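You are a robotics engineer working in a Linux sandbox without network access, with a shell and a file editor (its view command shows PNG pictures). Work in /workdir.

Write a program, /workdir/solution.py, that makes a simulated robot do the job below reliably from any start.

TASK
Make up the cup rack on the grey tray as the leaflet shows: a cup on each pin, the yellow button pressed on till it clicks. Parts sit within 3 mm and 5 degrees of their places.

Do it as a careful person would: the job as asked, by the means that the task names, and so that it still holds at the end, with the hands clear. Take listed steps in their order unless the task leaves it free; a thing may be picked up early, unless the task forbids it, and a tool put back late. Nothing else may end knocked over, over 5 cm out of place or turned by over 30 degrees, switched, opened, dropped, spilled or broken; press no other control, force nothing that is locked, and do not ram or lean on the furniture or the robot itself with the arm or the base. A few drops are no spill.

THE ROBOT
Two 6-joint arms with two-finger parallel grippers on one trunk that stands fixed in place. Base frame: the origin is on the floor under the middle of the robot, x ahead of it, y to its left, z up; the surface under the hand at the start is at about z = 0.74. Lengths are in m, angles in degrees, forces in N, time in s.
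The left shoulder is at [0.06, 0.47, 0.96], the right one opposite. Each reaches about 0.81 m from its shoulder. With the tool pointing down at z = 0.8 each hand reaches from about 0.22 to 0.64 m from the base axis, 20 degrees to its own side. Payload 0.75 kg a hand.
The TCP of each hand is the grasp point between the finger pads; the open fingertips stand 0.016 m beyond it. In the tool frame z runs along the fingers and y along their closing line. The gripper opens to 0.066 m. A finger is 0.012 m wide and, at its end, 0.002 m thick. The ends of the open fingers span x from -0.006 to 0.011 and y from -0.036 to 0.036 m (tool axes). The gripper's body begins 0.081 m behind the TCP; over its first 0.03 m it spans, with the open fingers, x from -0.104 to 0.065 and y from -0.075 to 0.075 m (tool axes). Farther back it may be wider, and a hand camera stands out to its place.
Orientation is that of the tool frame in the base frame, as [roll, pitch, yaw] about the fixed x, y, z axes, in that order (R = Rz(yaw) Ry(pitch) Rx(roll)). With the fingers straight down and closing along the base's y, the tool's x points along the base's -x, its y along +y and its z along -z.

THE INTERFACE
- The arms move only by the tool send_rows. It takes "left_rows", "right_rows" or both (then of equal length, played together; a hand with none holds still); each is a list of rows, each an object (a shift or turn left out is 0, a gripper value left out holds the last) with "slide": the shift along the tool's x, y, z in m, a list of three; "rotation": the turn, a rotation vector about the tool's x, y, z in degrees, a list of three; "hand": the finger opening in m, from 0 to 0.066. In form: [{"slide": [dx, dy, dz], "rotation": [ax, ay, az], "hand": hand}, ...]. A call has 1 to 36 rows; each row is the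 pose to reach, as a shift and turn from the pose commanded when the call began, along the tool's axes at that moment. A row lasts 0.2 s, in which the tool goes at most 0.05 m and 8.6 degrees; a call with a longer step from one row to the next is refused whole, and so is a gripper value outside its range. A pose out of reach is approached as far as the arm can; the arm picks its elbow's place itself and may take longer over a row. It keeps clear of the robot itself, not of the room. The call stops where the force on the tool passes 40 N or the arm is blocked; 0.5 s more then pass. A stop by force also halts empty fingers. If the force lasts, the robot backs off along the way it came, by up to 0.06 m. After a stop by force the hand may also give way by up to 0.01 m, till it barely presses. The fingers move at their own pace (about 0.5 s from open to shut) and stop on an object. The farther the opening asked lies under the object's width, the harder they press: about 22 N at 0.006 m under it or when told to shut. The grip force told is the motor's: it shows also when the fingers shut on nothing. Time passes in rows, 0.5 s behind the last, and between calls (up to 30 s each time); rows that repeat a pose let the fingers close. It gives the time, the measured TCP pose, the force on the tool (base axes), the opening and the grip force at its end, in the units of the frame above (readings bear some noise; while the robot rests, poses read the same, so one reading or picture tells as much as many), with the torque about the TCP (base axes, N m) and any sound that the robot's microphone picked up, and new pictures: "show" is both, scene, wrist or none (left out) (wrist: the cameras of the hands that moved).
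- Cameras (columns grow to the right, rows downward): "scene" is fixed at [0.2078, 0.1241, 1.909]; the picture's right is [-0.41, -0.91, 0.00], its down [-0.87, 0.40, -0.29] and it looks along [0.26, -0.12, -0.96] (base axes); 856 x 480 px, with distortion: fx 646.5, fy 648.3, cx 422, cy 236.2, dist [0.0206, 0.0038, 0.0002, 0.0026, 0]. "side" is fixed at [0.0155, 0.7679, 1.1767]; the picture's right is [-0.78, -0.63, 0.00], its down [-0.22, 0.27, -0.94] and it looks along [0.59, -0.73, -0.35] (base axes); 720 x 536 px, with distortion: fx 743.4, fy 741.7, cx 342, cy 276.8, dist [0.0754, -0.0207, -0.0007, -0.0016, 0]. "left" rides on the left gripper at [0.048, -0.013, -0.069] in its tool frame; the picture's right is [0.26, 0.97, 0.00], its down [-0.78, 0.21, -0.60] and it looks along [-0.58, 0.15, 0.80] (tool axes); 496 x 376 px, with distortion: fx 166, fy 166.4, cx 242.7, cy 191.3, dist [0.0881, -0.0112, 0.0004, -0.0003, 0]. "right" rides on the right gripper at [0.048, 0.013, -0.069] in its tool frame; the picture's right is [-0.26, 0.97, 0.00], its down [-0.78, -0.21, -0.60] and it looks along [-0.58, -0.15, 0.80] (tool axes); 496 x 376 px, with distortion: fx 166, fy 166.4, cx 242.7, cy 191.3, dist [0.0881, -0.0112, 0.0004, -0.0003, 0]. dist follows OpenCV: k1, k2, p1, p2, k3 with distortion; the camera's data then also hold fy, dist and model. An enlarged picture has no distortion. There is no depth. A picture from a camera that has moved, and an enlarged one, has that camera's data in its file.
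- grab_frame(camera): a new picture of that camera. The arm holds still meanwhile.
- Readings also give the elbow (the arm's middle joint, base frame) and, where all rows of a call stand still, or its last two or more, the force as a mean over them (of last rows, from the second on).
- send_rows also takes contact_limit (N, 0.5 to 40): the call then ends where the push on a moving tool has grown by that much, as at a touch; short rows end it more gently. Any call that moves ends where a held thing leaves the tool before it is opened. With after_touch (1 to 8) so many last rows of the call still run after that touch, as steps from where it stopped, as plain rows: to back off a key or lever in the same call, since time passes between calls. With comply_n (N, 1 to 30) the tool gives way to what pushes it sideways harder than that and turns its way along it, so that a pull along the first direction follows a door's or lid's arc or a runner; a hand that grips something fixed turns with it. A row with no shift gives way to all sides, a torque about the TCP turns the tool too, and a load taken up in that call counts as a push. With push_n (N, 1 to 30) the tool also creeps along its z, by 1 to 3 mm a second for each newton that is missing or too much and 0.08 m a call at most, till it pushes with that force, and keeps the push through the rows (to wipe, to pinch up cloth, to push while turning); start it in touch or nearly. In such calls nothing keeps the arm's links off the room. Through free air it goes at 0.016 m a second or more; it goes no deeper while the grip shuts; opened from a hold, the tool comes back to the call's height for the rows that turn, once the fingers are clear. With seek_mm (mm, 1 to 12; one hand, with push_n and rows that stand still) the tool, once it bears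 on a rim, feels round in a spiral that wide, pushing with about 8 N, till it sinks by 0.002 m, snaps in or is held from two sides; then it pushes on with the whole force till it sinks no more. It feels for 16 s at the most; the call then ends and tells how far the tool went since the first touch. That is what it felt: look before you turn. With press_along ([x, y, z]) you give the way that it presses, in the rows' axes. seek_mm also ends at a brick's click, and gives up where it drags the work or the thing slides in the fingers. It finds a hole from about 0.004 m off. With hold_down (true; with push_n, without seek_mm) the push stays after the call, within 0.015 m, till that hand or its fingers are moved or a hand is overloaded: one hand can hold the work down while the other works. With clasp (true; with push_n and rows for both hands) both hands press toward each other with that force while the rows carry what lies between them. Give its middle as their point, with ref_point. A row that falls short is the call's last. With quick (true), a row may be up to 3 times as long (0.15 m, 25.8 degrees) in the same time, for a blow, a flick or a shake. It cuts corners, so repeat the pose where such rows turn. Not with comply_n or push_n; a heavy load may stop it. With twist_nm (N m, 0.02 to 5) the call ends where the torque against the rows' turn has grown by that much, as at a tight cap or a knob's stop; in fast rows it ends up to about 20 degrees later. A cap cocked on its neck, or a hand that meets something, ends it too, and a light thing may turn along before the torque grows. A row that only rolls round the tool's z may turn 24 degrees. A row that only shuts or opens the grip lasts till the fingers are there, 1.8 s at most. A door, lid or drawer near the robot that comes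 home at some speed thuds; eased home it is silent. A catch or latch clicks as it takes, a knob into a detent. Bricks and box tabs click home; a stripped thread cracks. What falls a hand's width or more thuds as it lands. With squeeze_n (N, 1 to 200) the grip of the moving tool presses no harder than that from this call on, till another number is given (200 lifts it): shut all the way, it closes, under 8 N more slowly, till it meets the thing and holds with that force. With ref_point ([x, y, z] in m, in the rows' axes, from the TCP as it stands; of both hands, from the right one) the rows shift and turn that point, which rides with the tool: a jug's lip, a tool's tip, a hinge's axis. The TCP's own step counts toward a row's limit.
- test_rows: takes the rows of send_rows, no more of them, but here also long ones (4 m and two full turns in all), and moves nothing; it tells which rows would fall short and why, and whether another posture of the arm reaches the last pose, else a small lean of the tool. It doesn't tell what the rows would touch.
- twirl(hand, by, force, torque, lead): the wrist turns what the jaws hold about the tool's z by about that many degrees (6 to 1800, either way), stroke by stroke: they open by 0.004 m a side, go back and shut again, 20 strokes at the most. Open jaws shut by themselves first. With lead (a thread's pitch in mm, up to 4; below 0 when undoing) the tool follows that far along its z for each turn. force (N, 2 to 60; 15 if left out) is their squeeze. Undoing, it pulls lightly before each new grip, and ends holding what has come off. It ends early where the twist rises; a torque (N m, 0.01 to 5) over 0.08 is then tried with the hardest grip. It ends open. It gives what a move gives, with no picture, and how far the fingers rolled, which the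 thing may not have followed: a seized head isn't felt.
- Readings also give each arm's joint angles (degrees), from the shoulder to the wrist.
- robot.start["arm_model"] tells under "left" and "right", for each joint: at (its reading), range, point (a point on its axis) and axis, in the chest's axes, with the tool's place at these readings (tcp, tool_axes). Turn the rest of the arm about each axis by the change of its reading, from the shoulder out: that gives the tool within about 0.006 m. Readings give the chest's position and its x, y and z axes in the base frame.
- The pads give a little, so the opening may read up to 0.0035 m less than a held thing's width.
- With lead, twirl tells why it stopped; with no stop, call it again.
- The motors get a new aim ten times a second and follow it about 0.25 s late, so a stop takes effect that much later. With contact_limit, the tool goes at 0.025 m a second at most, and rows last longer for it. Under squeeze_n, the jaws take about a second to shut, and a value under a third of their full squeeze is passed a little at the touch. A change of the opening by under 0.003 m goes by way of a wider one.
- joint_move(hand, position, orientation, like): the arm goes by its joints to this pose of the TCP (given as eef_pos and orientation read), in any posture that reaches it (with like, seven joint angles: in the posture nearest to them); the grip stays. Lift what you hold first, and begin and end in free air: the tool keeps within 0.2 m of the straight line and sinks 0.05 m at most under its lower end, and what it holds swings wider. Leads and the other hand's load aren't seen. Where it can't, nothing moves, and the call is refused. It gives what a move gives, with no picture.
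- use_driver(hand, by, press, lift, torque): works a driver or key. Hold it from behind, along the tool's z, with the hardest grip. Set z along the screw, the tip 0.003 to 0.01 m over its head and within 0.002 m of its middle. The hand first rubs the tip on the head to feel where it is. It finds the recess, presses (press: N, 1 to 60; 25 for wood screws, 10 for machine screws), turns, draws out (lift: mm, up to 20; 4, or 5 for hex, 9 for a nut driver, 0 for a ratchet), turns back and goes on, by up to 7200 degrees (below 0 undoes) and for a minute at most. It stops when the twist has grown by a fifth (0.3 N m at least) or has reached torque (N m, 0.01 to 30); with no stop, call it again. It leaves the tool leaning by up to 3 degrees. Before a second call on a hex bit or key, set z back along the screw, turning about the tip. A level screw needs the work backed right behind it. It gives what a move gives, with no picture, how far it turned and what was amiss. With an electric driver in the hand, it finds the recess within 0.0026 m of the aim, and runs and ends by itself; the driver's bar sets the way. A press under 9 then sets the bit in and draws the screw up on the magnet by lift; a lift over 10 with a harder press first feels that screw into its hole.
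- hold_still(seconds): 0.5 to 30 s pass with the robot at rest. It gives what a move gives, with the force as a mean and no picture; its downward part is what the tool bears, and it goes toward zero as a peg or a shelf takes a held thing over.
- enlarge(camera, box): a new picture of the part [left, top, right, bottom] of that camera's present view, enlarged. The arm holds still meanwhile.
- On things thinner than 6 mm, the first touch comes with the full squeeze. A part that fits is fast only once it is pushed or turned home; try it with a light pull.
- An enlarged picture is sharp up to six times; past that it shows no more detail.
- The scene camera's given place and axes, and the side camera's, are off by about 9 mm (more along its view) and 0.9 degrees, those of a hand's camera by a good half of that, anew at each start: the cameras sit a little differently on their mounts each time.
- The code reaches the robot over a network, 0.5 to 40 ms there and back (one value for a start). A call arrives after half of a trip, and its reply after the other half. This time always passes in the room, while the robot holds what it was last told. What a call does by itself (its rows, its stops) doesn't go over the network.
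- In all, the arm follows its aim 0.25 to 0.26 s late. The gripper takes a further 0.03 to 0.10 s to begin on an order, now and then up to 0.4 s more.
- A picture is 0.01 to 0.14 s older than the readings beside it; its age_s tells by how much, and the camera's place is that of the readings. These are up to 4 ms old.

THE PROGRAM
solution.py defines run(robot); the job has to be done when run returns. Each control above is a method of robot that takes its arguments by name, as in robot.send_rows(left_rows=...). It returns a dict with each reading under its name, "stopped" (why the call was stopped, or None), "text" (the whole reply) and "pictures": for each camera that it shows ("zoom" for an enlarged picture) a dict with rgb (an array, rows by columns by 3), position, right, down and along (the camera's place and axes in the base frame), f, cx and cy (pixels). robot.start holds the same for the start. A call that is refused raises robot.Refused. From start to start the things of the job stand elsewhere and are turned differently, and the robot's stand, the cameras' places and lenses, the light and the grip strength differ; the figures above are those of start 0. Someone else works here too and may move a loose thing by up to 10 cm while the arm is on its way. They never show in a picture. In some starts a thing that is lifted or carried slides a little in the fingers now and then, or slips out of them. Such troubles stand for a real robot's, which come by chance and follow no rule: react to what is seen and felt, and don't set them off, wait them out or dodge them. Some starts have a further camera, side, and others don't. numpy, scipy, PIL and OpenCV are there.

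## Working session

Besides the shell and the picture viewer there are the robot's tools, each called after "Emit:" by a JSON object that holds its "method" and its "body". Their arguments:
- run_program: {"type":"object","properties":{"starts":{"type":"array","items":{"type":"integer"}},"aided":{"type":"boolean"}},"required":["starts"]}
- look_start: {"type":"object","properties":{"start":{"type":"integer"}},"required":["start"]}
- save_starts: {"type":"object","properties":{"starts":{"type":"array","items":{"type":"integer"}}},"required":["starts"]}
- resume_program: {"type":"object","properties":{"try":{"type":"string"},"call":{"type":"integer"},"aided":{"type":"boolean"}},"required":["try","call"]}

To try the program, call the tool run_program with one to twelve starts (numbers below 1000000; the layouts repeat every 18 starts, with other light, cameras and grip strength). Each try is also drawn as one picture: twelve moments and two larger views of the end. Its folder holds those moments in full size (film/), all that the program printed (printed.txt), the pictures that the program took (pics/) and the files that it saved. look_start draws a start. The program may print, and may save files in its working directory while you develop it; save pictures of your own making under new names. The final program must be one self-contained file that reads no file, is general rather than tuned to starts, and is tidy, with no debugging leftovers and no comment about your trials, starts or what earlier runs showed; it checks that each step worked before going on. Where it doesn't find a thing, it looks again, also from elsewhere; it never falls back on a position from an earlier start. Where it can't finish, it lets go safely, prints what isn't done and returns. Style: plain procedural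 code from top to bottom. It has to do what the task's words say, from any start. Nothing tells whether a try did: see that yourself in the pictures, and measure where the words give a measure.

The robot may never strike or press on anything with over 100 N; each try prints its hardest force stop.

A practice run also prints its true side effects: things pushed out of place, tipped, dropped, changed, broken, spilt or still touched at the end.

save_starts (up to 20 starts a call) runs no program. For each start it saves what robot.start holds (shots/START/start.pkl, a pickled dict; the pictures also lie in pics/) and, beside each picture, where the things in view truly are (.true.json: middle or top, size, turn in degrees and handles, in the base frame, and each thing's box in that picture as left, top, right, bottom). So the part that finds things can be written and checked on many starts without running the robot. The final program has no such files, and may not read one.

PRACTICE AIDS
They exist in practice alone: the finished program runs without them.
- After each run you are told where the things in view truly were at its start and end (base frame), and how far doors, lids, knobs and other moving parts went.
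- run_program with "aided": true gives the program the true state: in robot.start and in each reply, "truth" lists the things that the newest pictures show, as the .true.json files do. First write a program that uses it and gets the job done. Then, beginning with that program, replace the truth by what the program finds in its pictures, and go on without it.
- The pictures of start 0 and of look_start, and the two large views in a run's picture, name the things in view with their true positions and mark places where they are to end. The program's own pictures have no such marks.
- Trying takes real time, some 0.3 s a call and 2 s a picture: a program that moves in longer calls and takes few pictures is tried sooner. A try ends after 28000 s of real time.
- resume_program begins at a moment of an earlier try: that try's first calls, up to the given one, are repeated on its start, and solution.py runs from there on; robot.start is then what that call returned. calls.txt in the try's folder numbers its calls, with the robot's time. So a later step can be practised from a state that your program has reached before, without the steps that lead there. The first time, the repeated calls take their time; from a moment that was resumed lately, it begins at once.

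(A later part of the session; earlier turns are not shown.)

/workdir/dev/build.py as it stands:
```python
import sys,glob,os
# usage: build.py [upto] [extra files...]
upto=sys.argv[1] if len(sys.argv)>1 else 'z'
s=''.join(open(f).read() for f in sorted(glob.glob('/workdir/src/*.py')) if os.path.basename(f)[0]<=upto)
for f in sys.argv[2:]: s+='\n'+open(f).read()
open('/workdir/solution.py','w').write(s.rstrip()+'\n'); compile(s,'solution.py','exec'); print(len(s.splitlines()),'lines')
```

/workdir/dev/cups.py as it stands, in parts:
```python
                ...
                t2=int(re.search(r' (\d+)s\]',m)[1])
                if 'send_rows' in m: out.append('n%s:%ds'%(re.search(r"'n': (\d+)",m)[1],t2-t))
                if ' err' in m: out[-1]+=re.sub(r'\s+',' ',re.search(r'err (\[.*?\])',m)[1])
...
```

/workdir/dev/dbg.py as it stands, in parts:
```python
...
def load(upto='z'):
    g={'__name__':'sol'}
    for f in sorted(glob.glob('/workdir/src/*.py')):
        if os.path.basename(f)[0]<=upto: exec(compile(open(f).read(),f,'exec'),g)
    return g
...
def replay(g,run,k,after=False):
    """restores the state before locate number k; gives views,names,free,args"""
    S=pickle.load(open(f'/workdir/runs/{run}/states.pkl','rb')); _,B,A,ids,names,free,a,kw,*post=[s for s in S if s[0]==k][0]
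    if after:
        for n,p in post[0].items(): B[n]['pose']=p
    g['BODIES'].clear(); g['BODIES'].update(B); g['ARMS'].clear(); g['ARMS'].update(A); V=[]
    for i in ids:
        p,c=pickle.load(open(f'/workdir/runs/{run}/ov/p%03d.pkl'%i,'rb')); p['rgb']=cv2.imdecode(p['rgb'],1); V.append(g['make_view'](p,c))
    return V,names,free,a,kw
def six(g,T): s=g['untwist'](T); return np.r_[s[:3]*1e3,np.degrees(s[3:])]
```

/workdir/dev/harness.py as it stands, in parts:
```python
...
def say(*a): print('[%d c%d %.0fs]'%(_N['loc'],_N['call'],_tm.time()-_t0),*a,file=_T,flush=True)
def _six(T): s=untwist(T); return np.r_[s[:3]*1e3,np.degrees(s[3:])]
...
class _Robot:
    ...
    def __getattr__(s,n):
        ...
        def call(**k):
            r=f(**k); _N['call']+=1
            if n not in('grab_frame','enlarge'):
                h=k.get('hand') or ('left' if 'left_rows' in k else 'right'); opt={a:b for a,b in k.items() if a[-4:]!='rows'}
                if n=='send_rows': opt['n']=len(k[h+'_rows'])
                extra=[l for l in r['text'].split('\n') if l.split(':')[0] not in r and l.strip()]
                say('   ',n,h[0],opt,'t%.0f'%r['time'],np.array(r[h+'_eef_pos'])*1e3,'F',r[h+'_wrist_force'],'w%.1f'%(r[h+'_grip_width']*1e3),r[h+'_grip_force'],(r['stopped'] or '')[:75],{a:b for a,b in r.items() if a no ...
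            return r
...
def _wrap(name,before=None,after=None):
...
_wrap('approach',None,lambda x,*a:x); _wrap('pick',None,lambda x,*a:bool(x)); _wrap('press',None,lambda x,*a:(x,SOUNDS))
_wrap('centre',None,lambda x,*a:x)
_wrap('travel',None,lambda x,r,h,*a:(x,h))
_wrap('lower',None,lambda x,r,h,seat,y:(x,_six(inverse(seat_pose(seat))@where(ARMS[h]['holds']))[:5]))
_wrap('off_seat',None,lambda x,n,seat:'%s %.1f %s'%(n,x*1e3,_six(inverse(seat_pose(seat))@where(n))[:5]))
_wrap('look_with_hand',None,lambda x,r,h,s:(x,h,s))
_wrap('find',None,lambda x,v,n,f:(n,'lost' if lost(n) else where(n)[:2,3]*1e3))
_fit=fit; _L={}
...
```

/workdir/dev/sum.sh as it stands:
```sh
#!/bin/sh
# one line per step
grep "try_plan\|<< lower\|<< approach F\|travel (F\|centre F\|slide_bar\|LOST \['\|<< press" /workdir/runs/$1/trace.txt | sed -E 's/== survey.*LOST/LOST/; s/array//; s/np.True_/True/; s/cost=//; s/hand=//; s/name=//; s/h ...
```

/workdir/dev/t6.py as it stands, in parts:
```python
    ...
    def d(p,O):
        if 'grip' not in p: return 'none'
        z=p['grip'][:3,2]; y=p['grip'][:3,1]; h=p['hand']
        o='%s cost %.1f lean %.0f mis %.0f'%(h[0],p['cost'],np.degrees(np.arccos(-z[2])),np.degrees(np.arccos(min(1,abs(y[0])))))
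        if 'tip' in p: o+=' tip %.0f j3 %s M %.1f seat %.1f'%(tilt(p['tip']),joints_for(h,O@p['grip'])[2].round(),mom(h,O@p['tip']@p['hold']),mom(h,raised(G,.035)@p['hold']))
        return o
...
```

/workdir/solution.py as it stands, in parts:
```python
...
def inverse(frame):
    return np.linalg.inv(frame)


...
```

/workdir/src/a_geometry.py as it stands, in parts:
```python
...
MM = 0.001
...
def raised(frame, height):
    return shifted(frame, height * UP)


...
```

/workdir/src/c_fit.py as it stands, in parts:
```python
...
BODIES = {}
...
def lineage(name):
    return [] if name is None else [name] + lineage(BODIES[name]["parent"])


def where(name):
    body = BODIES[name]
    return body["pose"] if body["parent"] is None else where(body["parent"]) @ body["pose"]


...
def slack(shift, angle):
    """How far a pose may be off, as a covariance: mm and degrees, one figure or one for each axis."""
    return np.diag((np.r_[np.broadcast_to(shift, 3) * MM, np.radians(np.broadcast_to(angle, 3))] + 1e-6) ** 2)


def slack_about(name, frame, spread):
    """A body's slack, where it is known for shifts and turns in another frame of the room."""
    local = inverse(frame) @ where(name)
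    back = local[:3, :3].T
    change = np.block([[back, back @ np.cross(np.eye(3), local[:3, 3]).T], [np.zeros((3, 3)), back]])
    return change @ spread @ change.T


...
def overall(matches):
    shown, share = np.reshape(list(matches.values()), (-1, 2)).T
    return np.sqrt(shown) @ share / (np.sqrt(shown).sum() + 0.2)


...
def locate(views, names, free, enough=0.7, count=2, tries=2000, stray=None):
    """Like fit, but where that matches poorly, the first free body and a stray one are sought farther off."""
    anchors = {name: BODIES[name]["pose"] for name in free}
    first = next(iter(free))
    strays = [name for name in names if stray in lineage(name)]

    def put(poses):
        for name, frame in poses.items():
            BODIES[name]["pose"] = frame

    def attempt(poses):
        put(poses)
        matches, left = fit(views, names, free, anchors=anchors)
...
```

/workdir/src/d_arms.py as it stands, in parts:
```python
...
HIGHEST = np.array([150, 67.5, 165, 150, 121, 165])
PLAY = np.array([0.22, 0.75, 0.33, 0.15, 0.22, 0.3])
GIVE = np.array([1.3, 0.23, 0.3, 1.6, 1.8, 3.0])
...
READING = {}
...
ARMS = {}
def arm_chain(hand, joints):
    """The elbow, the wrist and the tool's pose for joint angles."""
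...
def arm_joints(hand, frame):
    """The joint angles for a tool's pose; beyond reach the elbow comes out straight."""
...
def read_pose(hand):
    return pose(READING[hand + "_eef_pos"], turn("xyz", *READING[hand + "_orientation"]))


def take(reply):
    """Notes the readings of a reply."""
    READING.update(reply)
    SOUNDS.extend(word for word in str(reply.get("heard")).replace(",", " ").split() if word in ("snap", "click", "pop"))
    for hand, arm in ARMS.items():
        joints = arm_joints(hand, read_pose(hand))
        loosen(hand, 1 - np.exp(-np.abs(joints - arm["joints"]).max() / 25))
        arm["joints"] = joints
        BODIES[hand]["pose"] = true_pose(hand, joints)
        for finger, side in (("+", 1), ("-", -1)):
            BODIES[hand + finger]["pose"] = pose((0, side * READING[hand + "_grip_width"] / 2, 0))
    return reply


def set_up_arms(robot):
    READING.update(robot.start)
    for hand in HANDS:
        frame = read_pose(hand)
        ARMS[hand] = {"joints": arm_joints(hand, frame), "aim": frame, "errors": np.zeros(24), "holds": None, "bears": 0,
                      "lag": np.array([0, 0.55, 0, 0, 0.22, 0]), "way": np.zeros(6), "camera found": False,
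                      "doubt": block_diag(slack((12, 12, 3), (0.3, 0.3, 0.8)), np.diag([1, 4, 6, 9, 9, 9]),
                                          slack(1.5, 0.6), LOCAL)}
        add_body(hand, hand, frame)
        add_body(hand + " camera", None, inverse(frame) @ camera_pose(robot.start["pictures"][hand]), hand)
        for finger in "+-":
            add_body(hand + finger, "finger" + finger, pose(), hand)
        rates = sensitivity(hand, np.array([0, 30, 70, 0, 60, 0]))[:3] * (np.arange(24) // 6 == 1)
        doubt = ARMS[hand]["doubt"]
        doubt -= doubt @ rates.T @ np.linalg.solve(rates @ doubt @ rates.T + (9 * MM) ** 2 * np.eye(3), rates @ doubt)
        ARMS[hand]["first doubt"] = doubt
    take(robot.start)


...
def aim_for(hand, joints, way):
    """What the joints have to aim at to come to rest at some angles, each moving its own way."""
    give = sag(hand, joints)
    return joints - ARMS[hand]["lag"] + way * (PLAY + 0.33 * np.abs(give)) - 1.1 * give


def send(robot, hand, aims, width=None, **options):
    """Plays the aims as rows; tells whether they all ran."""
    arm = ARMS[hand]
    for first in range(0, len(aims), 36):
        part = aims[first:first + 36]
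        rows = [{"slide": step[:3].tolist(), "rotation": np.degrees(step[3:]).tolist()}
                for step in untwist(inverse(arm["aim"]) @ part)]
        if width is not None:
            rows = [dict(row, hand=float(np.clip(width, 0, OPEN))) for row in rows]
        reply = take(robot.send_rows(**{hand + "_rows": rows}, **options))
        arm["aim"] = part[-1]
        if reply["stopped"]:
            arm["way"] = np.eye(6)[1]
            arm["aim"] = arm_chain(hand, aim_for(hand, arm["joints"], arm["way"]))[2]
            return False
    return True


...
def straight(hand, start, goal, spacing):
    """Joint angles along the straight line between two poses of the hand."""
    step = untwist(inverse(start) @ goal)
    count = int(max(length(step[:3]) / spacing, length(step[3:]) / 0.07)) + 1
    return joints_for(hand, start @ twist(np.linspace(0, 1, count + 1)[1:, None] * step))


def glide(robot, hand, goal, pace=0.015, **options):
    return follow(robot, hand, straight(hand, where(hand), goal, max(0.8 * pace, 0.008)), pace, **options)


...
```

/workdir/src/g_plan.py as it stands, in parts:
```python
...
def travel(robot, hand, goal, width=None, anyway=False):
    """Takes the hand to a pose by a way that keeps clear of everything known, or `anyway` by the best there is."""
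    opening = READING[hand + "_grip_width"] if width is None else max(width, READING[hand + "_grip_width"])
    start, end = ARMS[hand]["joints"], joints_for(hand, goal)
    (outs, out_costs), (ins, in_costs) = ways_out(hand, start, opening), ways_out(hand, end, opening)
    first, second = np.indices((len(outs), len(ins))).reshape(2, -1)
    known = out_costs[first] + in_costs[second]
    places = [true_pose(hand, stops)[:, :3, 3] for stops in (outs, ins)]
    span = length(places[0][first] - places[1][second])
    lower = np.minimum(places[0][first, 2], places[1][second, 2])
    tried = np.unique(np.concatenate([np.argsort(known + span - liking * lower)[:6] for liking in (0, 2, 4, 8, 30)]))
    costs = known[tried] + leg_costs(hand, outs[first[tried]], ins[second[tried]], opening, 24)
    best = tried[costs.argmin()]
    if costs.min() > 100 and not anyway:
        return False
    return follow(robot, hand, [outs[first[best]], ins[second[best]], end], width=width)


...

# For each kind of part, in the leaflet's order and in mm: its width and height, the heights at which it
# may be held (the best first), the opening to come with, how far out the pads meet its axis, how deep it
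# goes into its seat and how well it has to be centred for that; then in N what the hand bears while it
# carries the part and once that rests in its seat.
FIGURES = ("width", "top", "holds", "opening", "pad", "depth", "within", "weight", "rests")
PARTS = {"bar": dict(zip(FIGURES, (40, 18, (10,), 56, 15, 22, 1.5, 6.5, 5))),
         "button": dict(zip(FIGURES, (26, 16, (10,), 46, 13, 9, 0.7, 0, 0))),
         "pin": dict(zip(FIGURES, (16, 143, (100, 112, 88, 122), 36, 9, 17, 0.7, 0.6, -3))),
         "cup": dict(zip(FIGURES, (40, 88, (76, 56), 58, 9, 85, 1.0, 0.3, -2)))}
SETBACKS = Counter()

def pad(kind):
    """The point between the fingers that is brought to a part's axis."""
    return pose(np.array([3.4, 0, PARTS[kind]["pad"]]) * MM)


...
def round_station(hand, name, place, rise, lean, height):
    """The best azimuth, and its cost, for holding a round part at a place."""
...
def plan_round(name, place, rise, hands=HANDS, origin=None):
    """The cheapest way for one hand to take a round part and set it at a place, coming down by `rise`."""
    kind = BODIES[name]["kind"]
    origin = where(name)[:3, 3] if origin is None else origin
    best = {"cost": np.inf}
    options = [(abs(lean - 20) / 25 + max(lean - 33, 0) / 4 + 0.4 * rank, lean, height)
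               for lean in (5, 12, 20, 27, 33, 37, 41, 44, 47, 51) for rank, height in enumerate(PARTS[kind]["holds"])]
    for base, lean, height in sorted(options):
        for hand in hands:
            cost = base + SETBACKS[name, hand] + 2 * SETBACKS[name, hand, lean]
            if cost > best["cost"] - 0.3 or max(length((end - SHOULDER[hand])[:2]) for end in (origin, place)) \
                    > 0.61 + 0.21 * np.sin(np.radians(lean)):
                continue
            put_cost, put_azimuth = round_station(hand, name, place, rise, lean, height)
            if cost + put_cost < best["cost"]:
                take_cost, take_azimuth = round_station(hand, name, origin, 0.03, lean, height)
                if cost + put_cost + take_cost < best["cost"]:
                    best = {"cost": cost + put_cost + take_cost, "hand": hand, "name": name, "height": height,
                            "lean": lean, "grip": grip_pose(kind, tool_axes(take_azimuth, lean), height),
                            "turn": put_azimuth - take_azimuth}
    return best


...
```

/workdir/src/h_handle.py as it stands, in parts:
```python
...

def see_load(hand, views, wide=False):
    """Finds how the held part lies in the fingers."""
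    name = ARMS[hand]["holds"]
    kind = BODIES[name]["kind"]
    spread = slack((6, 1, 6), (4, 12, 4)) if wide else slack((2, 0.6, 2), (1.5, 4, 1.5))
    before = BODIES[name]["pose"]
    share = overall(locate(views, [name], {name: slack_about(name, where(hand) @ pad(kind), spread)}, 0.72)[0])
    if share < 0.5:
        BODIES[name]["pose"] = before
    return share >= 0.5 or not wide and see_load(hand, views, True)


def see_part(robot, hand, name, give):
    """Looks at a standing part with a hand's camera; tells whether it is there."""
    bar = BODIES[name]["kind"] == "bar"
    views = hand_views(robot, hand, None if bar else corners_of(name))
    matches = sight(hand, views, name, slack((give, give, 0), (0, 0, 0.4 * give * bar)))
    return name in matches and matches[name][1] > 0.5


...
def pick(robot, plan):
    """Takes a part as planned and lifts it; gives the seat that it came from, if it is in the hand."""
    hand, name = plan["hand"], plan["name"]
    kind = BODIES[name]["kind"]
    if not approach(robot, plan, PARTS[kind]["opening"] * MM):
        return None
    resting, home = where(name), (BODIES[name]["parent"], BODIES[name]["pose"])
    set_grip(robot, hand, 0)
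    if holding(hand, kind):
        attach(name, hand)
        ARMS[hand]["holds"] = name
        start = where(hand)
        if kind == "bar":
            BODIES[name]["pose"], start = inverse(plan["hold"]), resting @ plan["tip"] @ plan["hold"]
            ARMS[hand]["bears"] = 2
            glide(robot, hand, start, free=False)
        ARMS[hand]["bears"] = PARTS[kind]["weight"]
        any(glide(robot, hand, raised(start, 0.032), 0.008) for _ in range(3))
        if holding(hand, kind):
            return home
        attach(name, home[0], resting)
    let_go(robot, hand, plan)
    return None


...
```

```bash
cd /workdir && python3 - <<'E'
import re
def sub(f,a,b):
    s=open(f).read(); assert s.count(a)==1,(f,a,s.count(a)); open(f,'w').write(s.replace(a,b))
sub('src/c_fit.py','strays = [name for name in names if stray in lineage(name)]','strays = [name for name in names if stray in free and stray in lineage(name)]')
sub('src/d_arms.py','''def take(reply):''','''def read_joints(hand):
    """The joint angles. They follow more finely from the tool's pose, unless the elbow is nearly straight."""
    coarse = np.delete(READING[hand + "_joint angles"], 2) * (MIRROR if hand == "left" else 1)
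    return coarse if coarse[2] < 21 else arm_joints(hand, read_pose(hand))


def take(reply):''')
sub('src/d_arms.py','''        joints = arm_joints(hand, read_pose(hand))
        loosen''','''        joints = read_joints(hand)
        loosen''')
sub('src/d_arms.py','''PLAY = np''','''MIRROR = np.array([-1, 1, 1, -1, 1, -1])
LAG = np.array([0, 0.55, 0, 0, 0.22, 0])
PLAY = np''')
sub('src/d_arms.py','''"lag": np.array([0, 0.55, 0, 0, 0.22, 0]), "way": np.zeros(6), "camera found": False,''','''"lag": LAG, "way": np.zeros(6), "aim known": False, "camera found": False,''')
sub('src/d_arms.py','''def send(robot''','''def standing_aim(hand):
    """The aim that keeps the arm where it is."""
    ARMS[hand]["way"] = np.eye(6)[1]
    return arm_chain(hand, aim_for(hand, ARMS[hand]["joints"], ARMS[hand]["way"]))[2]


def renew_aim(robot, hand):
    """Rows count from the arm's last aim, which can't be read; so where it isn't known, it is given outright."""
    ARMS[hand]["lag"] = LAG
    aim = standing_aim(hand)
    angles = Rotation.from_matrix(aim[:3, :3]).as_euler("xyz", degrees=True)
    try:
        reply = take(robot.joint_move(hand=hand, position=aim[:3, 3].tolist(), orientation=angles.tolist(),
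                                      like=READING[hand + "_joint angles"]))
    except robot.Refused:
        return
    ARMS[hand].update({"aim": aim, "aim known": not reply["stopped"]})


def send(robot''')
sub('src/d_arms.py','''        if reply["stopped"]:
            arm["way"] = np.eye(6)[1]
            arm["aim"] = arm_chain(hand, aim_for(hand, arm["joints"], arm["way"]))[2]
            return False''','''        if reply["stopped"] or "out of reach" in reply["text"]:
            arm.update({"aim": standing_aim(hand), "aim known": False})
            return False''')
sub('src/g_plan.py','''    opening = READING[hand + "_grip_width"] if width''','''    if not ARMS[hand]["aim known"]:
        renew_aim(robot, hand)
    opening = READING[hand + "_grip_width"] if width''')
s=open('src/h_handle.py').read()
a=s.index('def see_load'); b=s.index('def see_part')
s=s[:a]+'''def see_load(hand, views):
    """Finds how the held part lies in the fingers, through which it may have slid; tells whether it was found."""
    name = ARMS[hand]["holds"]
    before, grip = BODIES[name]["pose"], where(hand) @ pad(BODIES[name]["kind"])
    near = slack_about(name, grip, slack((2, 0.6, 2), (1.5, 4, 1.5)))
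    far = slack_about(name, grip, slack((5, 1, 5), (3, 10, 3)))
    best, frame = 0.46, before
    for spread, tries in ((near, 2000), (near + slack((0, 0, 18), 0), 6000), (far + slack((0, 0, 12), 0), 12000)):
        if best < 0.68:
            BODIES[name]["pose"] = before
            share = overall(locate(views, [name], {name: spread}, 0.72, 3, tries)[0])
            if share > best + 0.04:
                best, frame = share, BODIES[name]["pose"]
    BODIES[name]["pose"] = frame
    return best > 0.5


'''+s[b:]
open('src/h_handle.py','w').write(s)
E
cat > dev/t23.py <<'E'
# replays see_load on all first-level load fits of runs; prints the odd ones
from dbg import *
import time
g=load('z')
for run in sys.argv[1:]:
    S=pickle.load(open(f'/workdir/runs/{run}/states.pkl','rb')); n=0; t0=time.time(); last=None
    for s in S:
        if not s[5]: continue
        b=next(iter(s[5]))
        if s[1][b]['parent'] in ('left','right') and 'camera' not in b and s[3]!=last:
            last=s[3]; n+=1
            old=g['inverse'](s[1][b]['pose'])@s[8][b]
            if np.abs(six(g,old)[:3]).max()<2.5 and n%6: continue
            V,names,*_=replay(g,run,s[0]); P=g['BODIES'][b]['pose']; ok=g['see_load'](s[1][b]['parent'],V)
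            new=six(g,g['inverse'](P)@g['BODIES'][b]['pose'])
            if np.abs(new[:3]).max()>2.5 or not ok: print(run[-2:],s[0],b,ok,'%.2f'%g['overall'](g['fit'](V,[b],{},(1.5,))[0]),'old',six(g,old)[:5].round(1),'new',new[:5].round(1))
    print(run,n,'%.0fs'%(time.time()-t0))
E
cd dev; python3 t23.py 026_start36 026_start44 026_start45 026_start35 026_start50 026_start41 026_start40 026_start42
```

```text
36 79 pin 5 True 0.76 old [ 4.9  1.3 -0.2  0.8 -2.9] new [ 4.6  1.1 -0.4  0.6 -2.6]
36 85 pin 5 True 0.73 old [ 3.6 -3.9  1.6 -2.4 -3. ] new [ 3.6 -3.9  1.6 -2.4 -3. ]
36 86 pin 5 True 0.77 old [ 1.2 -0.  -5.2  0.4 -1.3] new [-10.9   4.2 -42.4   2.6   5.8]
36 89 pin 5 True 0.73 old [ 0.4 -2.2 -5.  -0.9 -0.6] new [  0.2  -2.3 -14.5   0.1   1.7]
36 92 pin 5 True 0.71 old [-3.1  5.1  0.1  2.6  1.5] new [-4.5  6.3 -2.8  4.2  3.8]
36 107 pin 2 True 0.80 old [-3.  -1.6 -0.7 -1.   2. ] new [-3.1 -1.6 -0.6 -1.   2. ]
36 118 pin 4 True 0.75 old [ 0.3  0.5 -3.5  0.2 -0.2] new [ 0.3  0.5 -3.5  0.2 -0.2]
36 133 pin 1 True 0.75 old [-1.2  0.2 -2.9 -0.3  1.4] new [-1.2  0.2 -2.9 -0.3  1.4]
36 144 cup 2 True 0.86 old [-3.5  0.4 -1.9  0.3  2.9] new [-0.9 -0.2 -8.9 -0.1  0.1]
36 146 cup 2 True 0.90 old [ 3.1 -0.9 -7.2 -0.6 -2.7] new [ 3.1 -0.9 -7.2 -0.6 -2.7]
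36 165 cup 3 True 0.88 old [ 0.8  1.2 -4.2 -0.1 -0.3] new [ 0.8  1.2 -4.2 -0.1 -0.3]
36 170 cup 3 True 0.82 old [-3.1  0.5 -1.6  0.1  1.4] new [-3.1  0.5 -1.6  0.1  1.4]
36 188 cup 5 True 0.85 old [-2.7 -2.5  0.1 -2.2  2.3] new [-2.7 -2.5  0.1 -2.2  2.3]
36 205 cup 1 True 0.83 old [-0.5  0.2 -3.8  0.2  0.5] new [-0.5  0.2 -3.8  0.2  0.5]
026_start36 80 5s
44 51 pin 5 True 0.73 old [-3.5 -1.6  0.5 -0.8  1.9] new [-3.3 -1.5  0.4 -0.7  1.7]
44 88 pin 2 True 0.69 old [-2.6 -0.4  0.1 -0.2  1.4] new [-2.6 -0.4  0.1 -0.2  1.4]
44 92 pin 2 True 0.74 old [-4.4 -0.3  0.1 -0.2  2.5] new [-4.4 -0.3  0.1 -0.2  2.5]
44 177 cup 3 True 0.84 old [ 3.   1.3  6.3 -0.3 -0. ] new [ 3.   1.3  6.3 -0.3 -0. ]
026_start44 64 2s
45 41 pin 5 True 0.77 old [-14.   -2.7  -2.3  -1.6   7.7] new [-23.7  -8.9 -34.2  -4.1  11.1]
45 44 pin 5 True 0.73 old [-15.   -2.2  -8.1  -1.4   8.7] new [-15.   -2.2  -8.1  -1.4   8.7]
45 46 pin 5 True 0.77 old [-21.   -9.8   2.9  -5.3  11.4] new [-21.   -9.9   2.9  -5.3  11.4]
45 48 pin 5 True 0.79 old [-8.4 -2.8  0.4 -1.4  4.3] new [-8.4 -2.8  0.4 -1.4  4.3]
45 56 pin 5 True 0.67 old [ 2.3 -2.8 -0.1 -1.7 -1.3] new [ 2.3 -2.8 -0.1 -1.7 -1.3]
45 78 pin 2 True 0.72 old [ 2.8  0.7 -0.3  0.6 -1.7] new [ 2.8  0.7 -0.3  0.6 -1.7]
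45 79 pin 2 True 0.77 old [-0.8 -0.3 -2.8  0.   1.1] new [-0.8 -0.3 -2.8  0.   1.1]
45 90 pin 4 True 0.78 old [-0.9  0.5 -3.3  0.2  1.4] new [-1.   0.5 -3.2  0.2  1.4]
45 94 pin 4 True 0.75 old [-5.2 -0.8  0.2 -0.5  2.9] new [-5.2 -0.8  0.2 -0.5  2.9]
45 104 pin 1 True 0.69 old [ 3.1  1.5  0.1  0.8 -1.7] new [ 3.1  1.5  0.1  0.8 -1.7]
45 109 pin 1 True 0.76 old [-2.9 -0.7  0.8 -0.4  0.9] new [-4.4 -0.9  0.1 -0.5  2.5]
45 124 cup 5 True 0.66 old [-1.7 -1.2 -2.8 -1.   1.3] new [-1.5 -1.1 -2.6 -1.   1.1]
026_start45 52 4s
35 40 button True 0.88 old [-0.7  0.8 -3.   0.4  0.7] new [-0.7  0.8 -3.   0.4  0.7]
35 85 pin 4 True 0.66 old [ 4.1  1.  -0.2  0.2 -1.3] new [ 4.2  1.  -0.2  0.2 -1.3]
35 104 pin 4 True 0.69 old [-0.8  0.4 -3.5  0.3  0.7] new [-0.8  0.4 -3.5  0.3  0.7]
35 108 pin 4 True 0.65 old [-3.1  2.5  0.1  1.4  1.7] new [-3.1  2.5  0.1  1.4  1.7]
35 143 pin 1 True 0.70 old [ 2.8 -2.4 -0.4 -1.3 -1.7] new [ 2.7 -2.4 -0.4 -1.3 -1.6]
026_start35 35 3s
50 46 pin 3 True 0.68 old [-7.8 -5.2 -5.7 -1.8  2.8] new [ -0.9  -0.9 -14.4   0.2  -0.6]
50 92 pin 4 True 0.78 old [-0.6 -1.2 -4.  -0.6  0.2] new [-0.6 -1.2 -4.  -0.6  0.2]
50 107 pin 2 True 0.78 old [-3.9 -1.7  0.3 -0.9  2.2] new [-3.8 -1.7  0.2 -0.9  2.2]
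50 111 pin 2 True 0.79 old [-3.  -1.6  0.1 -0.9  1.7] new [-3.  -1.6  0.1 -0.9  1.7]
50 122 pin 1 True 0.77 old [-0.5 -0.6 -4.3 -0.7  1.1] new [-0.5 -0.6 -4.3 -0.7  1.1]
50 147 cup 1 True 0.86 old [ 0.2  0.4 -5.5  0.6  0.4] new [ 0.2  0.4 -5.5  0.6  0.4]
026_start50 64 2s
41 40 pin 5 True 0.75 old [-2.5 -0.7  0.4 -0.4  1.2] new [-2.5 -0.7  0.4 -0.4  1.2]
41 46 pin 5 True 0.71 old [ 1.6 -3.2  0.5 -1.4 -0.9] new [ 1.6 -3.2  0.5 -1.4 -0.9]
41 62 pin 4 True 0.70 old [-3.6 -0.4  0.1 -0.2  2.1] new [-3.6 -0.4  0.1 -0.2  2.1]
41 66 pin 4 True 0.73 old [-3.8 -1.   0.2 -0.6  2.2] new [-3.8 -1.   0.2 -0.6  2.2]
41 70 pin 4 True 0.72 old [-4.2 -1.4  0.2 -0.8  2.4] new [-4.2 -1.4  0.2 -0.8  2.4]
41 122 pin 1 True 0.67 old [ 2.5  3.2 -0.9  1.2 -1. ] new [ 2.5  3.2 -0.9  1.2 -1. ]
026_start41 72 2s
40 51 pin 5 True 0.70 old [-3.9 -1.1  0.1 -0.7  2.2] new [-3.8 -1.1  0.1 -0.7  2.2]
40 55 pin 5 True 0.67 old [-5.  -1.5 -0.  -0.9  3.1] new [-5.1 -1.5 -0.  -0.9  3.1]
40 81 pin 2 True 0.72 old [-3.9 -0.3  0.2 -0.1  2.2] new [-3.9 -0.3  0.2 -0.1  2.2]
026_start40 60 2s
42 13 bar True 0.83 old [-0.5  0.8 -2.8  1.   1. ] new [-0.5  0.8 -2.8  1.   1. ]
42 46 pin 5 True 0.75 old [ 2.6  0.3  0.6  0.6 -1.9] new [ 2.6  0.3  0.6  0.6 -1.9]
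42 58 pin 2 True 0.76 old [-0.7  0.9 -2.5  0.4  1.1] new [-0.7  0.9 -2.5  0.4  1.1]
42 69 pin 1 True 0.73 old [-0.1 -0.1 -3.9  0.   0.3] new [-0.1 -0.1 -3.9  0.   0.3]
42 88 pin 4 True 0.73 old [-3.2 -0.6 -0.2 -0.3  2. ] new [-3.2 -0.6 -0.1 -0.3  2. ]
42 110 cup 4 True 0.84 old [-0.3  0.9 -2.7  0.5  0.4] new [-0.3  0.9 -2.7  0.5  0.4]
42 143 cup 2 True 0.82 old [ 0.4  0.2 -4.6  0.2 -0.1] new [ 0.4  0.2 -4.6  0.2 -0.1]
026_start42 56 2s
```

```bash
cd /workdir && show(){ awk -v a=$2 -v b=$3 '{k=substr($1,2)+0} k>=a&&k<=b' runs/026_start$1/trace.txt | sed -E 's/ +/ /g; s/ sd \[.*//; s/ dq .*//; s/send_rows//' | cut -c1-150; echo; }; show 45 38 43; show 50 45 47;  show 36 142 146
```

```text
[38 c138 327s] locate right 0.75 step [ 0. -0.6 -0.3 0. 0.1 -0. ]
[38 c139 328s]  r {'n': 3} t254 [ 519.9 -299.7 862.8] F [-7.7, -4.0, 1.2] w36.4 0.2 
[38 c139 328s] err [-0.2 -1.5 -0.1]
[38 c140 330s]  r {'n': 3} t255 [ 521. -299.1 862.7] F [0.8, -0.3, 3.2] w36.4 0.1 
[38 c140 330s] err [ 0.9 -0.9 -0.1]
[38 c140 330s] << approach True
[38 c141 331s]  r {'n': 2} t256 [ 521.1 -298.2 862.6] F [3.0, 1.3, 5.3] w15.4 20.4 
[38 c142 334s]  r {'n': 7} t258 [ 520.8 -297.1 896. ] F [1.5, -0.6, -6.7] w15.4 20.7 
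[38 c142 334s] err [-0.4 0.9 1.4]
[38 c142 334s] << pick True
[39 c143 335s] locate pin 5 0.34 step [-2. 0.2 0.5 0. 1.5 -0. ]
[40 c143 335s] locate pin 5 0.43 step [-23.8 -8.3 -9.1 -4.5 12. -0.1]
[40 c144 343s]  r {'n': 26} t264 [487.7 15.6 921.8] F [-8.0, -8.0, 6.9] w15.5 21.3 
[40 c144 343s] err [ 3.8 9.9 10.8]
[40 c144 343s] << travel (True, 'right')
[41 c146 345s] locate pin 5 0.23 step [-14. -2.7 -2.3 -1.6 7.7 -0. ]
[42 c146 345s] locate pin 5 0.39 step [-28. -9.5 -19.2 -4.5 12.3 -0.1]
[43 c146 345s] locate right 0.73 step [ 0.1 0.9 -0.3 0. -0.1 0.1]
[43 c147 348s]  r {'n': 5} t266 [492. 11.5 915. ] F [6.3, 5.2, 18.0] w15.3 12.6 
[43 c147 348s] err [ 6.9 6.9 16.1]
[43 c148 349s]  r {'n': 4} t268 [490. 10.7 912.3] F [-6.9, -5.4, 14.4] w15.5 20.9 
[43 c148 349s] err [ 3.3 4.5 13.3]
[43 c149 352s]  r {'n': 4} t269 [485.7 8.1 895.8] F [-6.1, -3.9, 14.6] w15.4 20.8 
[43 c149 352s] err [-4.2 -1.1 -3.3]
[43 c150 353s]  r {'n': 3} t270 [485.4 8.8 895.7] F [-2.6, -0.6, 9.3] w15.4 20.9 
[43 c150 353s] err [-3.6 -0.3 -0.1]
[43 c151 354s]  r {'n': 2} t271 [486. 9.7 895.5] F [-1.1, 0.7, 10.4] w15.4 21.2 
[43 c151 354s] err [-2.3 1.3 -0.2]

[45 c153 332s] locate right 0.74 step [-0.2 -0.1 0. -0.1 0.3 0. ]
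[45 c154 333s]  r {'n': 4} t256 [ 443. -231.6 863.4] F [0.1, 0.9, 2.5] w36.0 0.1 
[45 c154 333s] err [ 1.3 -0. 1.6]
[45 c155 334s]  r {'n': 2} t257 [ 441.8 -233.9 861.3] F [1.8, -0.1, 1.6] w36.0 0.2 
[45 c155 334s] err [ 0.1 -2.3 -0.6]
[45 c156 335s]  r {'n': 3} t258 [ 441.3 -232.3 861. ] F [-5.9, -5.4, 1.1] w36.0 0.0 
[45 c156 335s] err [-0.5 -0.7 -0.3]
[45 c156 335s] << approach True
[45 c157 337s]  r {'n': 2} t260 [ 441.4 -231.9 861.1] F [-3.9, -3.0, 2.4] w15.1 33.3 
[45 c158 340s]  r {'n': 7} t262 [ 439.8 -230.8 892.3] F [1.6, -0.9, -7.5] w15.1 32.6 
[45 c158 340s] err [-1.4 1. -0.7]
[45 c158 340s] << pick True
[46 c159 341s] locate pin 3 0.49 step [-7.8 -5.2 -5.7 -1.8 2.8 -0. ]
[47 c159 341s] locate pin 3 0.70 step [ -0.2 -0.4 -12.8 0.9 -1.7 0.1]
[47 c160 347s]  r {'n': 23} t267 [483.7 -24.7 915.1] F [-1.3, -1.8, 0.5] w15.1 33.0 
[47 c160 347s] err [-8. 6.6 -7.5]
[47 c160 347s] << travel (True, 'right')

[142 c467 905s] locate left 0.84 step [ 0.4 0.6 0.8 0.1 -0.1 -0. ]
[142 c468 906s]  l {'n': 3} t663 [570.3 406.2 829.6] F [-9.0, 1.1, 1.9] w58.5 0.2 
[142 c468 906s] err [ 1. -1.3 -0.1]
[142 c469 907s]  l {'n': 3} t664 [570.9 406.7 830.8] F [9.9, -0.6, -2.7] w58.5 0.1 
[142 c469 907s] err [ 1.6 -0.8 1.2]
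[142 c470 907s]  l {'n': 2} t665 [570.1 406.7 830.5] F [9.0, -0.9, -3.7] w58.5 0.0 
[142 c470 907s] err [ 0.8 -0.8 -0.3]
[142 c470 907s] << approach True
[142 c471 909s]  l {'n': 2} t666 [568.2 406.9 830.5] F [3.1, -2.4, 0.0] w39.6 32.9 
[142 c472 911s]  l {'n': 7} t668 [566.5 409.6 861.3] F [0.7, -1.1, -7.2] w39.6 33.0 
[142 c472 911s] err [-1.7 3.5 -1.2]
[142 c472 911s] << pick True
[143 c473 912s] locate cup 2 0.81 step [-2.5 -0.2 0.1 0.1 0.6 -0.1]
[143 c474 920s]  l {'n': 32} t675 [349.4 -22.5 863.5] F [-2.6, 5.0, 1.2] w38.5 29.0 
[143 c474 920s] err [38.2 16.5 7.8]
[143 c474 920s] << travel (True, 'left')
[144 c476 923s] locate cup 2 0.54 step [-3.5 0.4 -1.9 0.3 2.9 0. ]
[145 c476 923s] locate left 0.78 step [-0.3 0.7 0.4 0. -0.1 0.1]
[145 c477 926s]  l {'n': 6} t677 [331.9 -30.2 852.2] F [6.1, -11.9, -3.5] w38.5 28.7 
[145 c477 926s] err [13.9 1.8 3.8]
[145 c478 927s]  l {'n': 2} t678 [325.4 -29.7 852.6] F [3.6, -8.8, -4.9] w38.5 29.0 
[145 c478 927s] err [2.2 1.5 0.1]
[145 c479 928s]  l {'n': 3} t680 [326.3 -30.5 851.9] F [1.2, -0.9, 2.5] w38.5 29.3 
[145 c479 928s] err [3.5 0.3 3.3]
[146 c481 930s] locate cup 2 0.90 step [ 3.1 -0.9 -7.2 -0.6 -2.7 -0. ]
```

```bash
cd /workdir && cat > dev/sub.py <<'E'
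def sub(f,a,b):
    f='/workdir/src/'+f; s=open(f).read(); assert s.count(a)==1,(f,a,s.count(a)); open(f,'w').write(s.replace(a,b))
def between(f,a,b,new):
    f='/workdir/src/'+f; s=open(f).read(); i=s.index(a); j=s.index(b,i+1) if b else len(s); open(f,'w').write(s[:i]+new+s[j:])
E
cat dev/t17.py; cd dev; time python3 t17.py 2>&1 | cut -c1-250 > o1.txt; tail -20 o1.txt
```

```text
# dry run of the planner
from dbg import *
import json,time,types
g=load('z'); globals().update({k:v for k,v in g.items() if k!='__name__'})
import t6
LF=[(228,17,1),(231,42,3),(219,-115,3),(238,34,0),(124,33,-3),(217,-25,6),(207,121,4),(193,-10,-1),(232,14,-1),(213,-29,2),(216,-37,-2),(205,-45,0),(229,43,2),(231,55,1),(224,-80,1),(207,-104,1),(195,25,-7),(236,21,-3)]
for s in map(int,sys.argv[1:]) if sys.argv[1:] else range(18):
    t6.world(s); T={n:t6.where(n) for n in t6.standing()}
    st=pickle.load(open(f'/workdir/shots/{s}/start.pkl','rb')); BODIES.clear(); ARMS.clear(); SETBACKS.clear(); R=types.SimpleNamespace(start=st); set_up_arms(R); set_up_things(R); t=time.time()
    for n,p in T.items():
        if n[:3]=='pin': attach('pin '+n[3:],'block',p) if 0 else None
        elif n[:3]=='cup': attach('cup '+n[3:],None,p)
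        else: attach(n,None,p)
    for n,p in T.items():
        if n[:3]=='pin': attach('pin '+n[3:],'block',p)
    attach('leaflet',None,where('tray')@pose((LF[s][0]*MM,LF[s][1]*MM,0),turn('z',LF[s][2])))
    for h in HANDS:
        side=np.sign(SHOULDER[h][1]); BODIES[h]['pose']=pose(SHOULDER[h] + (0.09, 0.3 * side, 0.11), tool_axes(73 * side, 10))
    attach('bar','tray',seat_pose(seats('bar')[0])); out=''
    for _ in range(25):
        if not undone(): break
        p=plan_next(undone()[0])
        if 'hand' not in p: out+=' STUCK '+undone()[0]+str([n for n in BODIES if lost(n)]); break
        out+=' %s%s%s%d:%.0f'%(p['name'][0],'*' if p['seat'][0] is None or (undone()[0]=='pin' and not np.allclose(p['seat'][1],empty_seats('pin')[0][1])) else '',p['hand'][0].upper(),p['lean'],p['cost']); attach(p['name'],p['seat'][0],seat_pose(p['seat']))
    print(s,'%.0fs'%(time.time()-t),out,flush=True)
0 3s  b*R12:12 bL20:2 p*R20:5 pL20:0 pR20:0 pR33:1 pR20:0 pR20:0 cL20:0 c*L20:5 cR20:0 cL20:0 cL37:3 cL27:2
1 1s  bR5:2 pR20:0 pR20:0 pR20:0 pR20:0 pR20:0 cR20:0 cR33:2 c*L20:5 cR20:0 cL41:4 cL33:1
2 3s  bL12:3 pL20:0 pL33:1 pL37:3 pL41:4 pR33:1 cL20:0 cL20:1 cL12:1 cL12:1 cL20:1
3 1s  bR12:3 pR20:0 pR20:0 pR20:0 pR27:1 pR20:0 cR20:1 c*L20:5 cR20:0 cL44:5 cL20:0 cL33:1
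4 2s  bR27:4 pR20:0 pR20:0 pR37:3 pR20:0 pR27:1 c*L20:5 cR20:0 c*L20:5 cR20:0 cL20:0 cL33:1 cL20:1
5 2s  bR37:7 p*R20:5 pL20:0 pR20:0 pR33:1 pR20:0 pR20:0 cL20:0 c*L20:5 cR20:0 cL20:0 cL37:3 cL27:2
6 1s  bR20:3 pR20:0 pR20:0 pR20:0 pR37:2 pR27:1 cR20:0 cR20:0 c*L20:6 cR20:1 cL27:1 cL37:5
7 1s  bR20:3 pR20:0 pR20:0 pR20:0 pR27:1 pR20:0 cR20:0 c*L20:5 cR20:0 cL44:5 cL20:0 cL33:2
8 2s  bR37:6 c*L41:6 p*R20:5 pL20:0 pR20:0 pR33:2 pR20:0 pR20:0 cL20:0 cR20:0 cL20:0 cL37:3 cL27:2
9 2s  bR37:6 p*R20:5 pL20:0 pR20:0 pR33:1 pR20:0 pR20:0 cL20:0 cR41:4 cL20:1 cL37:3 cL27:1
10 1s  bR20:2 pR20:0 pR20:0 pR20:0 pR27:1 pR20:0 cR20:0 c*L20:5 cR20:0 cL44:4 cL20:0 cL33:1
11 2s  bR41:8 pR20:0 pR20:0 pR20:0 pR27:1 pR20:0 cR27:1 cR41:5 cL44:5 cL20:0 cL33:2
12 2s  b*R12:8 bL12:2 p*R20:5 pL20:0 pR20:0 pR33:1 pR20:0 pR20:0 cL20:0 cR20:0 cL20:0 cL37:3 cL27:2
13 2s  bR20:3 pR20:0 pR20:0 pR20:0 pR27:1 pR20:0 c*L20:5 cR20:0 c*L20:5 cR20:0 cL44:5 cL20:0 cL33:2
14 2s  b*R47:19 bL20:2 p*R20:5 pL27:0 p*R20:6 pL27:1 pR41:4 pR27:0 pR20:0 cL20:0 cL12:1 cL12:1 cL27:1 cL33:2
15 1s  bR12:3 pR20:0 pR20:0 pR20:0 pR27:1 pR20:0 cR20:0 c*L20:5 cR20:0 cL44:5 cL20:0 cL33:2
16 2s  bR5:2 pR20:0 pR20:0 pR20:0 pR20:0 pR20:0 cR20:0 cR20:1 c*L20:5 cR20:0 cL41:4 cL27:1
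17 2s  b*R20:7 bL20:2 pL33:1 pL44:5 p*R33:6 pL27:1 pR44:6 pR33:1 cL20:0 cL20:1 cL20:0 cL20:1 cL33:2
real	0m32.775s
user	1m3.072s
sys	0m0.180s
```

```bash
cd /workdir/dev && python3 - <<'E'
from sub import *
between('g_plan.py','# For each kind of part','SETBACKS =','''# For each kind of part, in the leaflet's order and in mm: its width and height, the heights at which it
# may be held (the best first), the opening to come with, how far out the pads meet its axis, how far it is
# lifted before it is carried off, how deep it goes into its seat and how well it has to be centred for
# that; then in N what the hand bears while it carries the part and once that rests in its seat.
FIGURES = ("width", "top", "holds", "opening", "pad", "lift", "depth", "within", "weight", "rests")
PARTS = {"bar": dict(zip(FIGURES, (40, 18, (10,), 56, 15, 32, 22, 1.5, 6.5, 5))),
         "button": dict(zip(FIGURES, (26, 16, (10,), 46, 13, 40, 9, 0.7, 0, 0))),
         "pin": dict(zip(FIGURES, (16, 143, (88, 100, 112, 122), 36, 9, 50, 17, 0.7, 0.6, -3))),
         "cup": dict(zip(FIGURES, (40, 88, (66, 76, 56), 58, 9, 40, 85, 1.0, 0.3, -2)))}
''')
sub('g_plan.py','''take_cost, take_azimuth = round_station(hand, name, origin, 0.03, lean, height)''','''take_cost, take_azimuth = round_station(hand, name, origin, PARTS[kind]["lift"] * MM, lean, height)''')
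sub('h_handle.py','''any(glide(robot, hand, raised(start, 0.032), 0.008) for _ in range(3))''','''any(glide(robot, hand, raised(start, PARTS[kind]["lift"] * MM), 0.006) for _ in range(3))''')
sub('h_handle.py','''    see_load(hand, views)
    bearers''','''    if not see_load(hand, views):
        return False
    bearers''')
E
sed -i "s/out+=' %s%s%s%d:%.0f'%(\(.*\)p\['lean'\],p\['cost'\])/out+=' %s%s%s%d@%d:%.0f'%(\1p['lean'],p['height'],p['cost'])/" t17.py; python3 t17.py 2>&1 | cut -c1-250; grep -n "cup" ../src/b_shapes.py | head -3
```

```text
0 4s  b*R12@10:12 bL20@10:2 p*R20@88:5 pL20@88:0 pR20@88:0 pR33@88:1 pR20@88:0 pR20@88:1 cL20@66:0 c*L20@66:5 cR20@66:0 cL20@66:0 cL37@66:4 cL27@66:2
1 2s  bR5@10:2 pR20@88:0 pR20@88:1 pR20@88:1 pR20@88:1 pR20@88:1 cR20@66:1 cR33@76:2 c*L20@66:5 cR20@66:0 cL37@66:4 cL33@66:1
2 4s  bL12@10:3 pL20@88:0 pL33@88:1 pL37@88:3 pL41@88:5 pR33@88:1 cL20@66:0 cL20@66:1 cL12@66:1 cL12@66:1 cL20@66:1
3 3s  bR12@10:3 pR20@88:0 pR20@88:1 pR20@88:1 pR27@88:1 pR20@88:0 cR27@66:1 c*L20@66:5 cR20@66:0 cL44@76:5 cL20@66:0 cL33@66:2
4 3s  bR27@10:4 pR20@88:0 pR20@88:1 pR37@88:3 pR20@88:0 pR27@88:1 c*L20@66:5 cR20@66:0 c*L20@66:5 cR20@66:0 cL20@66:0 cL33@66:1 cL20@66:1
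5 3s  bR37@10:7 p*R20@88:5 pL20@88:0 pR20@88:0 pR33@88:1 pR20@88:1 pR20@88:1 cL20@66:0 c*L20@66:5 cR20@66:0 cL20@66:1 cL37@66:3 cL27@66:2
6 2s  bR20@10:3 pR20@88:0 pR20@88:1 pR20@88:0 pR37@88:3 pR27@88:1 cR20@66:0 cR20@66:1 c*L20@66:6 cR20@66:1 cL27@66:1 cL37@76:6
7 3s  bR20@10:3 pR20@88:0 pR20@88:0 pR20@88:1 pR27@88:1 pR20@88:0 cR20@66:0 c*L20@66:5 cR20@66:0 cL44@76:5 cL20@66:0 cL33@66:2
8 3s  bR37@10:6 c*L44@66:6 p*R20@88:5 pL20@88:0 pR20@88:0 pR33@88:2 pR20@88:1 pR20@88:1 cL20@66:0 cR20@66:0 cL20@66:1 cL37@66:4 cL27@66:2
9 3s  bR37@10:6 p*R20@88:5 pL20@88:0 pR20@88:0 pR33@88:1 pR20@88:0 pR20@88:1 cL20@66:0 cR41@66:5 cL12@66:1 cL37@66:3 cL27@66:1
10 2s  bR20@10:2 pR20@88:0 pR20@88:1 pR20@88:1 pR27@88:1 pR20@88:0 cR20@66:0 c*L20@66:5 cR20@66:0 cL44@76:5 cL20@66:0 cL33@66:2
11 3s  bR41@10:8 pR20@88:0 pR20@88:1 pR20@88:1 pR27@88:1 pR20@88:0 cR27@66:1 cR41@76:6 cL44@76:6 cL20@66:0 cL33@66:2
12 3s  b*R12@10:8 bL12@10:2 p*R20@88:5 pL20@88:0 pR20@88:0 pR33@88:2 pR20@88:0 pR20@88:1 cL20@66:0 cR20@66:0 cL20@66:1 cL37@66:4 cL27@66:2
13 4s  bR20@10:3 pR20@88:0 pR20@88:1 pR20@88:1 pR27@88:1 pR20@88:0 c*L20@66:5 cR20@66:0 c*L20@66:5 cR20@66:0 cL44@76:6 cL20@66:0 cL33@66:2
14 4s  b*R47@10:19 bL20@10:2 p*R20@88:6 pL27@88:0 p*R20@88:6 pL27@88:1 pR41@88:4 pR27@88:0 pR20@88:0 cL20@66:0 cL12@66:1 cL12@66:1 cL20@66:1 cL33@66:2
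15 2s  bR12@10:3 pR20@88:0 pR20@88:1 pR20@88:1 pR27@88:1 pR20@88:0 cR20@66:0 c*L20@66:5 cR20@66:0 cL44@76:5 cL20@66:0 cL33@66:2
16 3s  bR5@10:2 pR20@88:0 pR20@88:0 pR20@88:1 pR20@88:0 pR20@88:0 cR20@66:0 cR12@66:1 c*L20@66:5 cR20@66:0 cL37@66:4 cL27@66:1
17 3s  b*R20@10:7 bL20@10:2 pL33@88:1 pL44@88:6 p*R33@88:7 pL27@88:1 pR44@88:6 pR33@88:1 cL20@66:0 cL20@66:1 cL20@66:1 cL20@66:1 cL33@66:3
116:def cup_shape():
159:          "cup": cup_shape(), "button": button_shape(), "finger+": finger_shape(1), "finger-": finger_shape(-1),
```

```bash
cd /workdir/dev && python3 - <<'E'
from sub import *
sub('g_plan.py','(66, 76, 56)','(56, 76)')
E
python3 t17.py 0 1 6 11 17 2>&1 | cut -c100-250; cd ..; python3 - <<'E'
s=open('/workdir/dev/harness.py').read()
s=s.replace("""if n=='send_rows': opt['n']=len(k[h+'_rows'])""","""if n=='send_rows': opt['n']=len(k[h+'_rows'])
                if n=='joint_move': opt={}""").replace("""(r['stopped'] or '')[:75]""","""(r['stopped'] or '')[:150]""")
s=s.replace("""_wrap('centre',None,lambda x,*a:x)""","""_wrap('centre',None,lambda x,*a:x)
_sl=see_load
def see_load(hand,views):
    n=ARMS[hand]['holds']; P=BODIES[n]['pose']; r=_sl(hand,views); d=_six(inverse(P)@BODIES[n]['pose'])
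    if not r or abs(d[2])>2.5 or np.abs(d[3:5]).max()>5: say('<< SLID',n,r,d[:5])
    return r""")
open('/workdir/dev/harness.py','w').write(s)
s=open('/workdir/dev/sum.sh').read().replace('\\|<< press"','\\|<< press\\|SLID\\|stopped in\\|out of reach"').replace("s/array//;","s/array//; s/ +send_rows.*(stopped in row [0-9]+|out of reach)(.{0,40}).*/\\1\\2/;")
open('/workdir/dev/sum.sh','w').write(s)
E
python3 dev/build.py z dev/harness.py; python3 -c "import ast;ast.parse(open('solution.py').read())"
```

```text
c*L20@56:5 cR20@56:0 cL20@56:1 cL37@76:4 cL27@76:2
0@56:1 cL37@56:4 cL33@56:1
20@56:1 cL27@56:1 cL37@76:6
20@56:0 cL33@76:2
cL20@56:1 cL20@56:1 cL20@56:1 cL33@76:3
1842 lines
```

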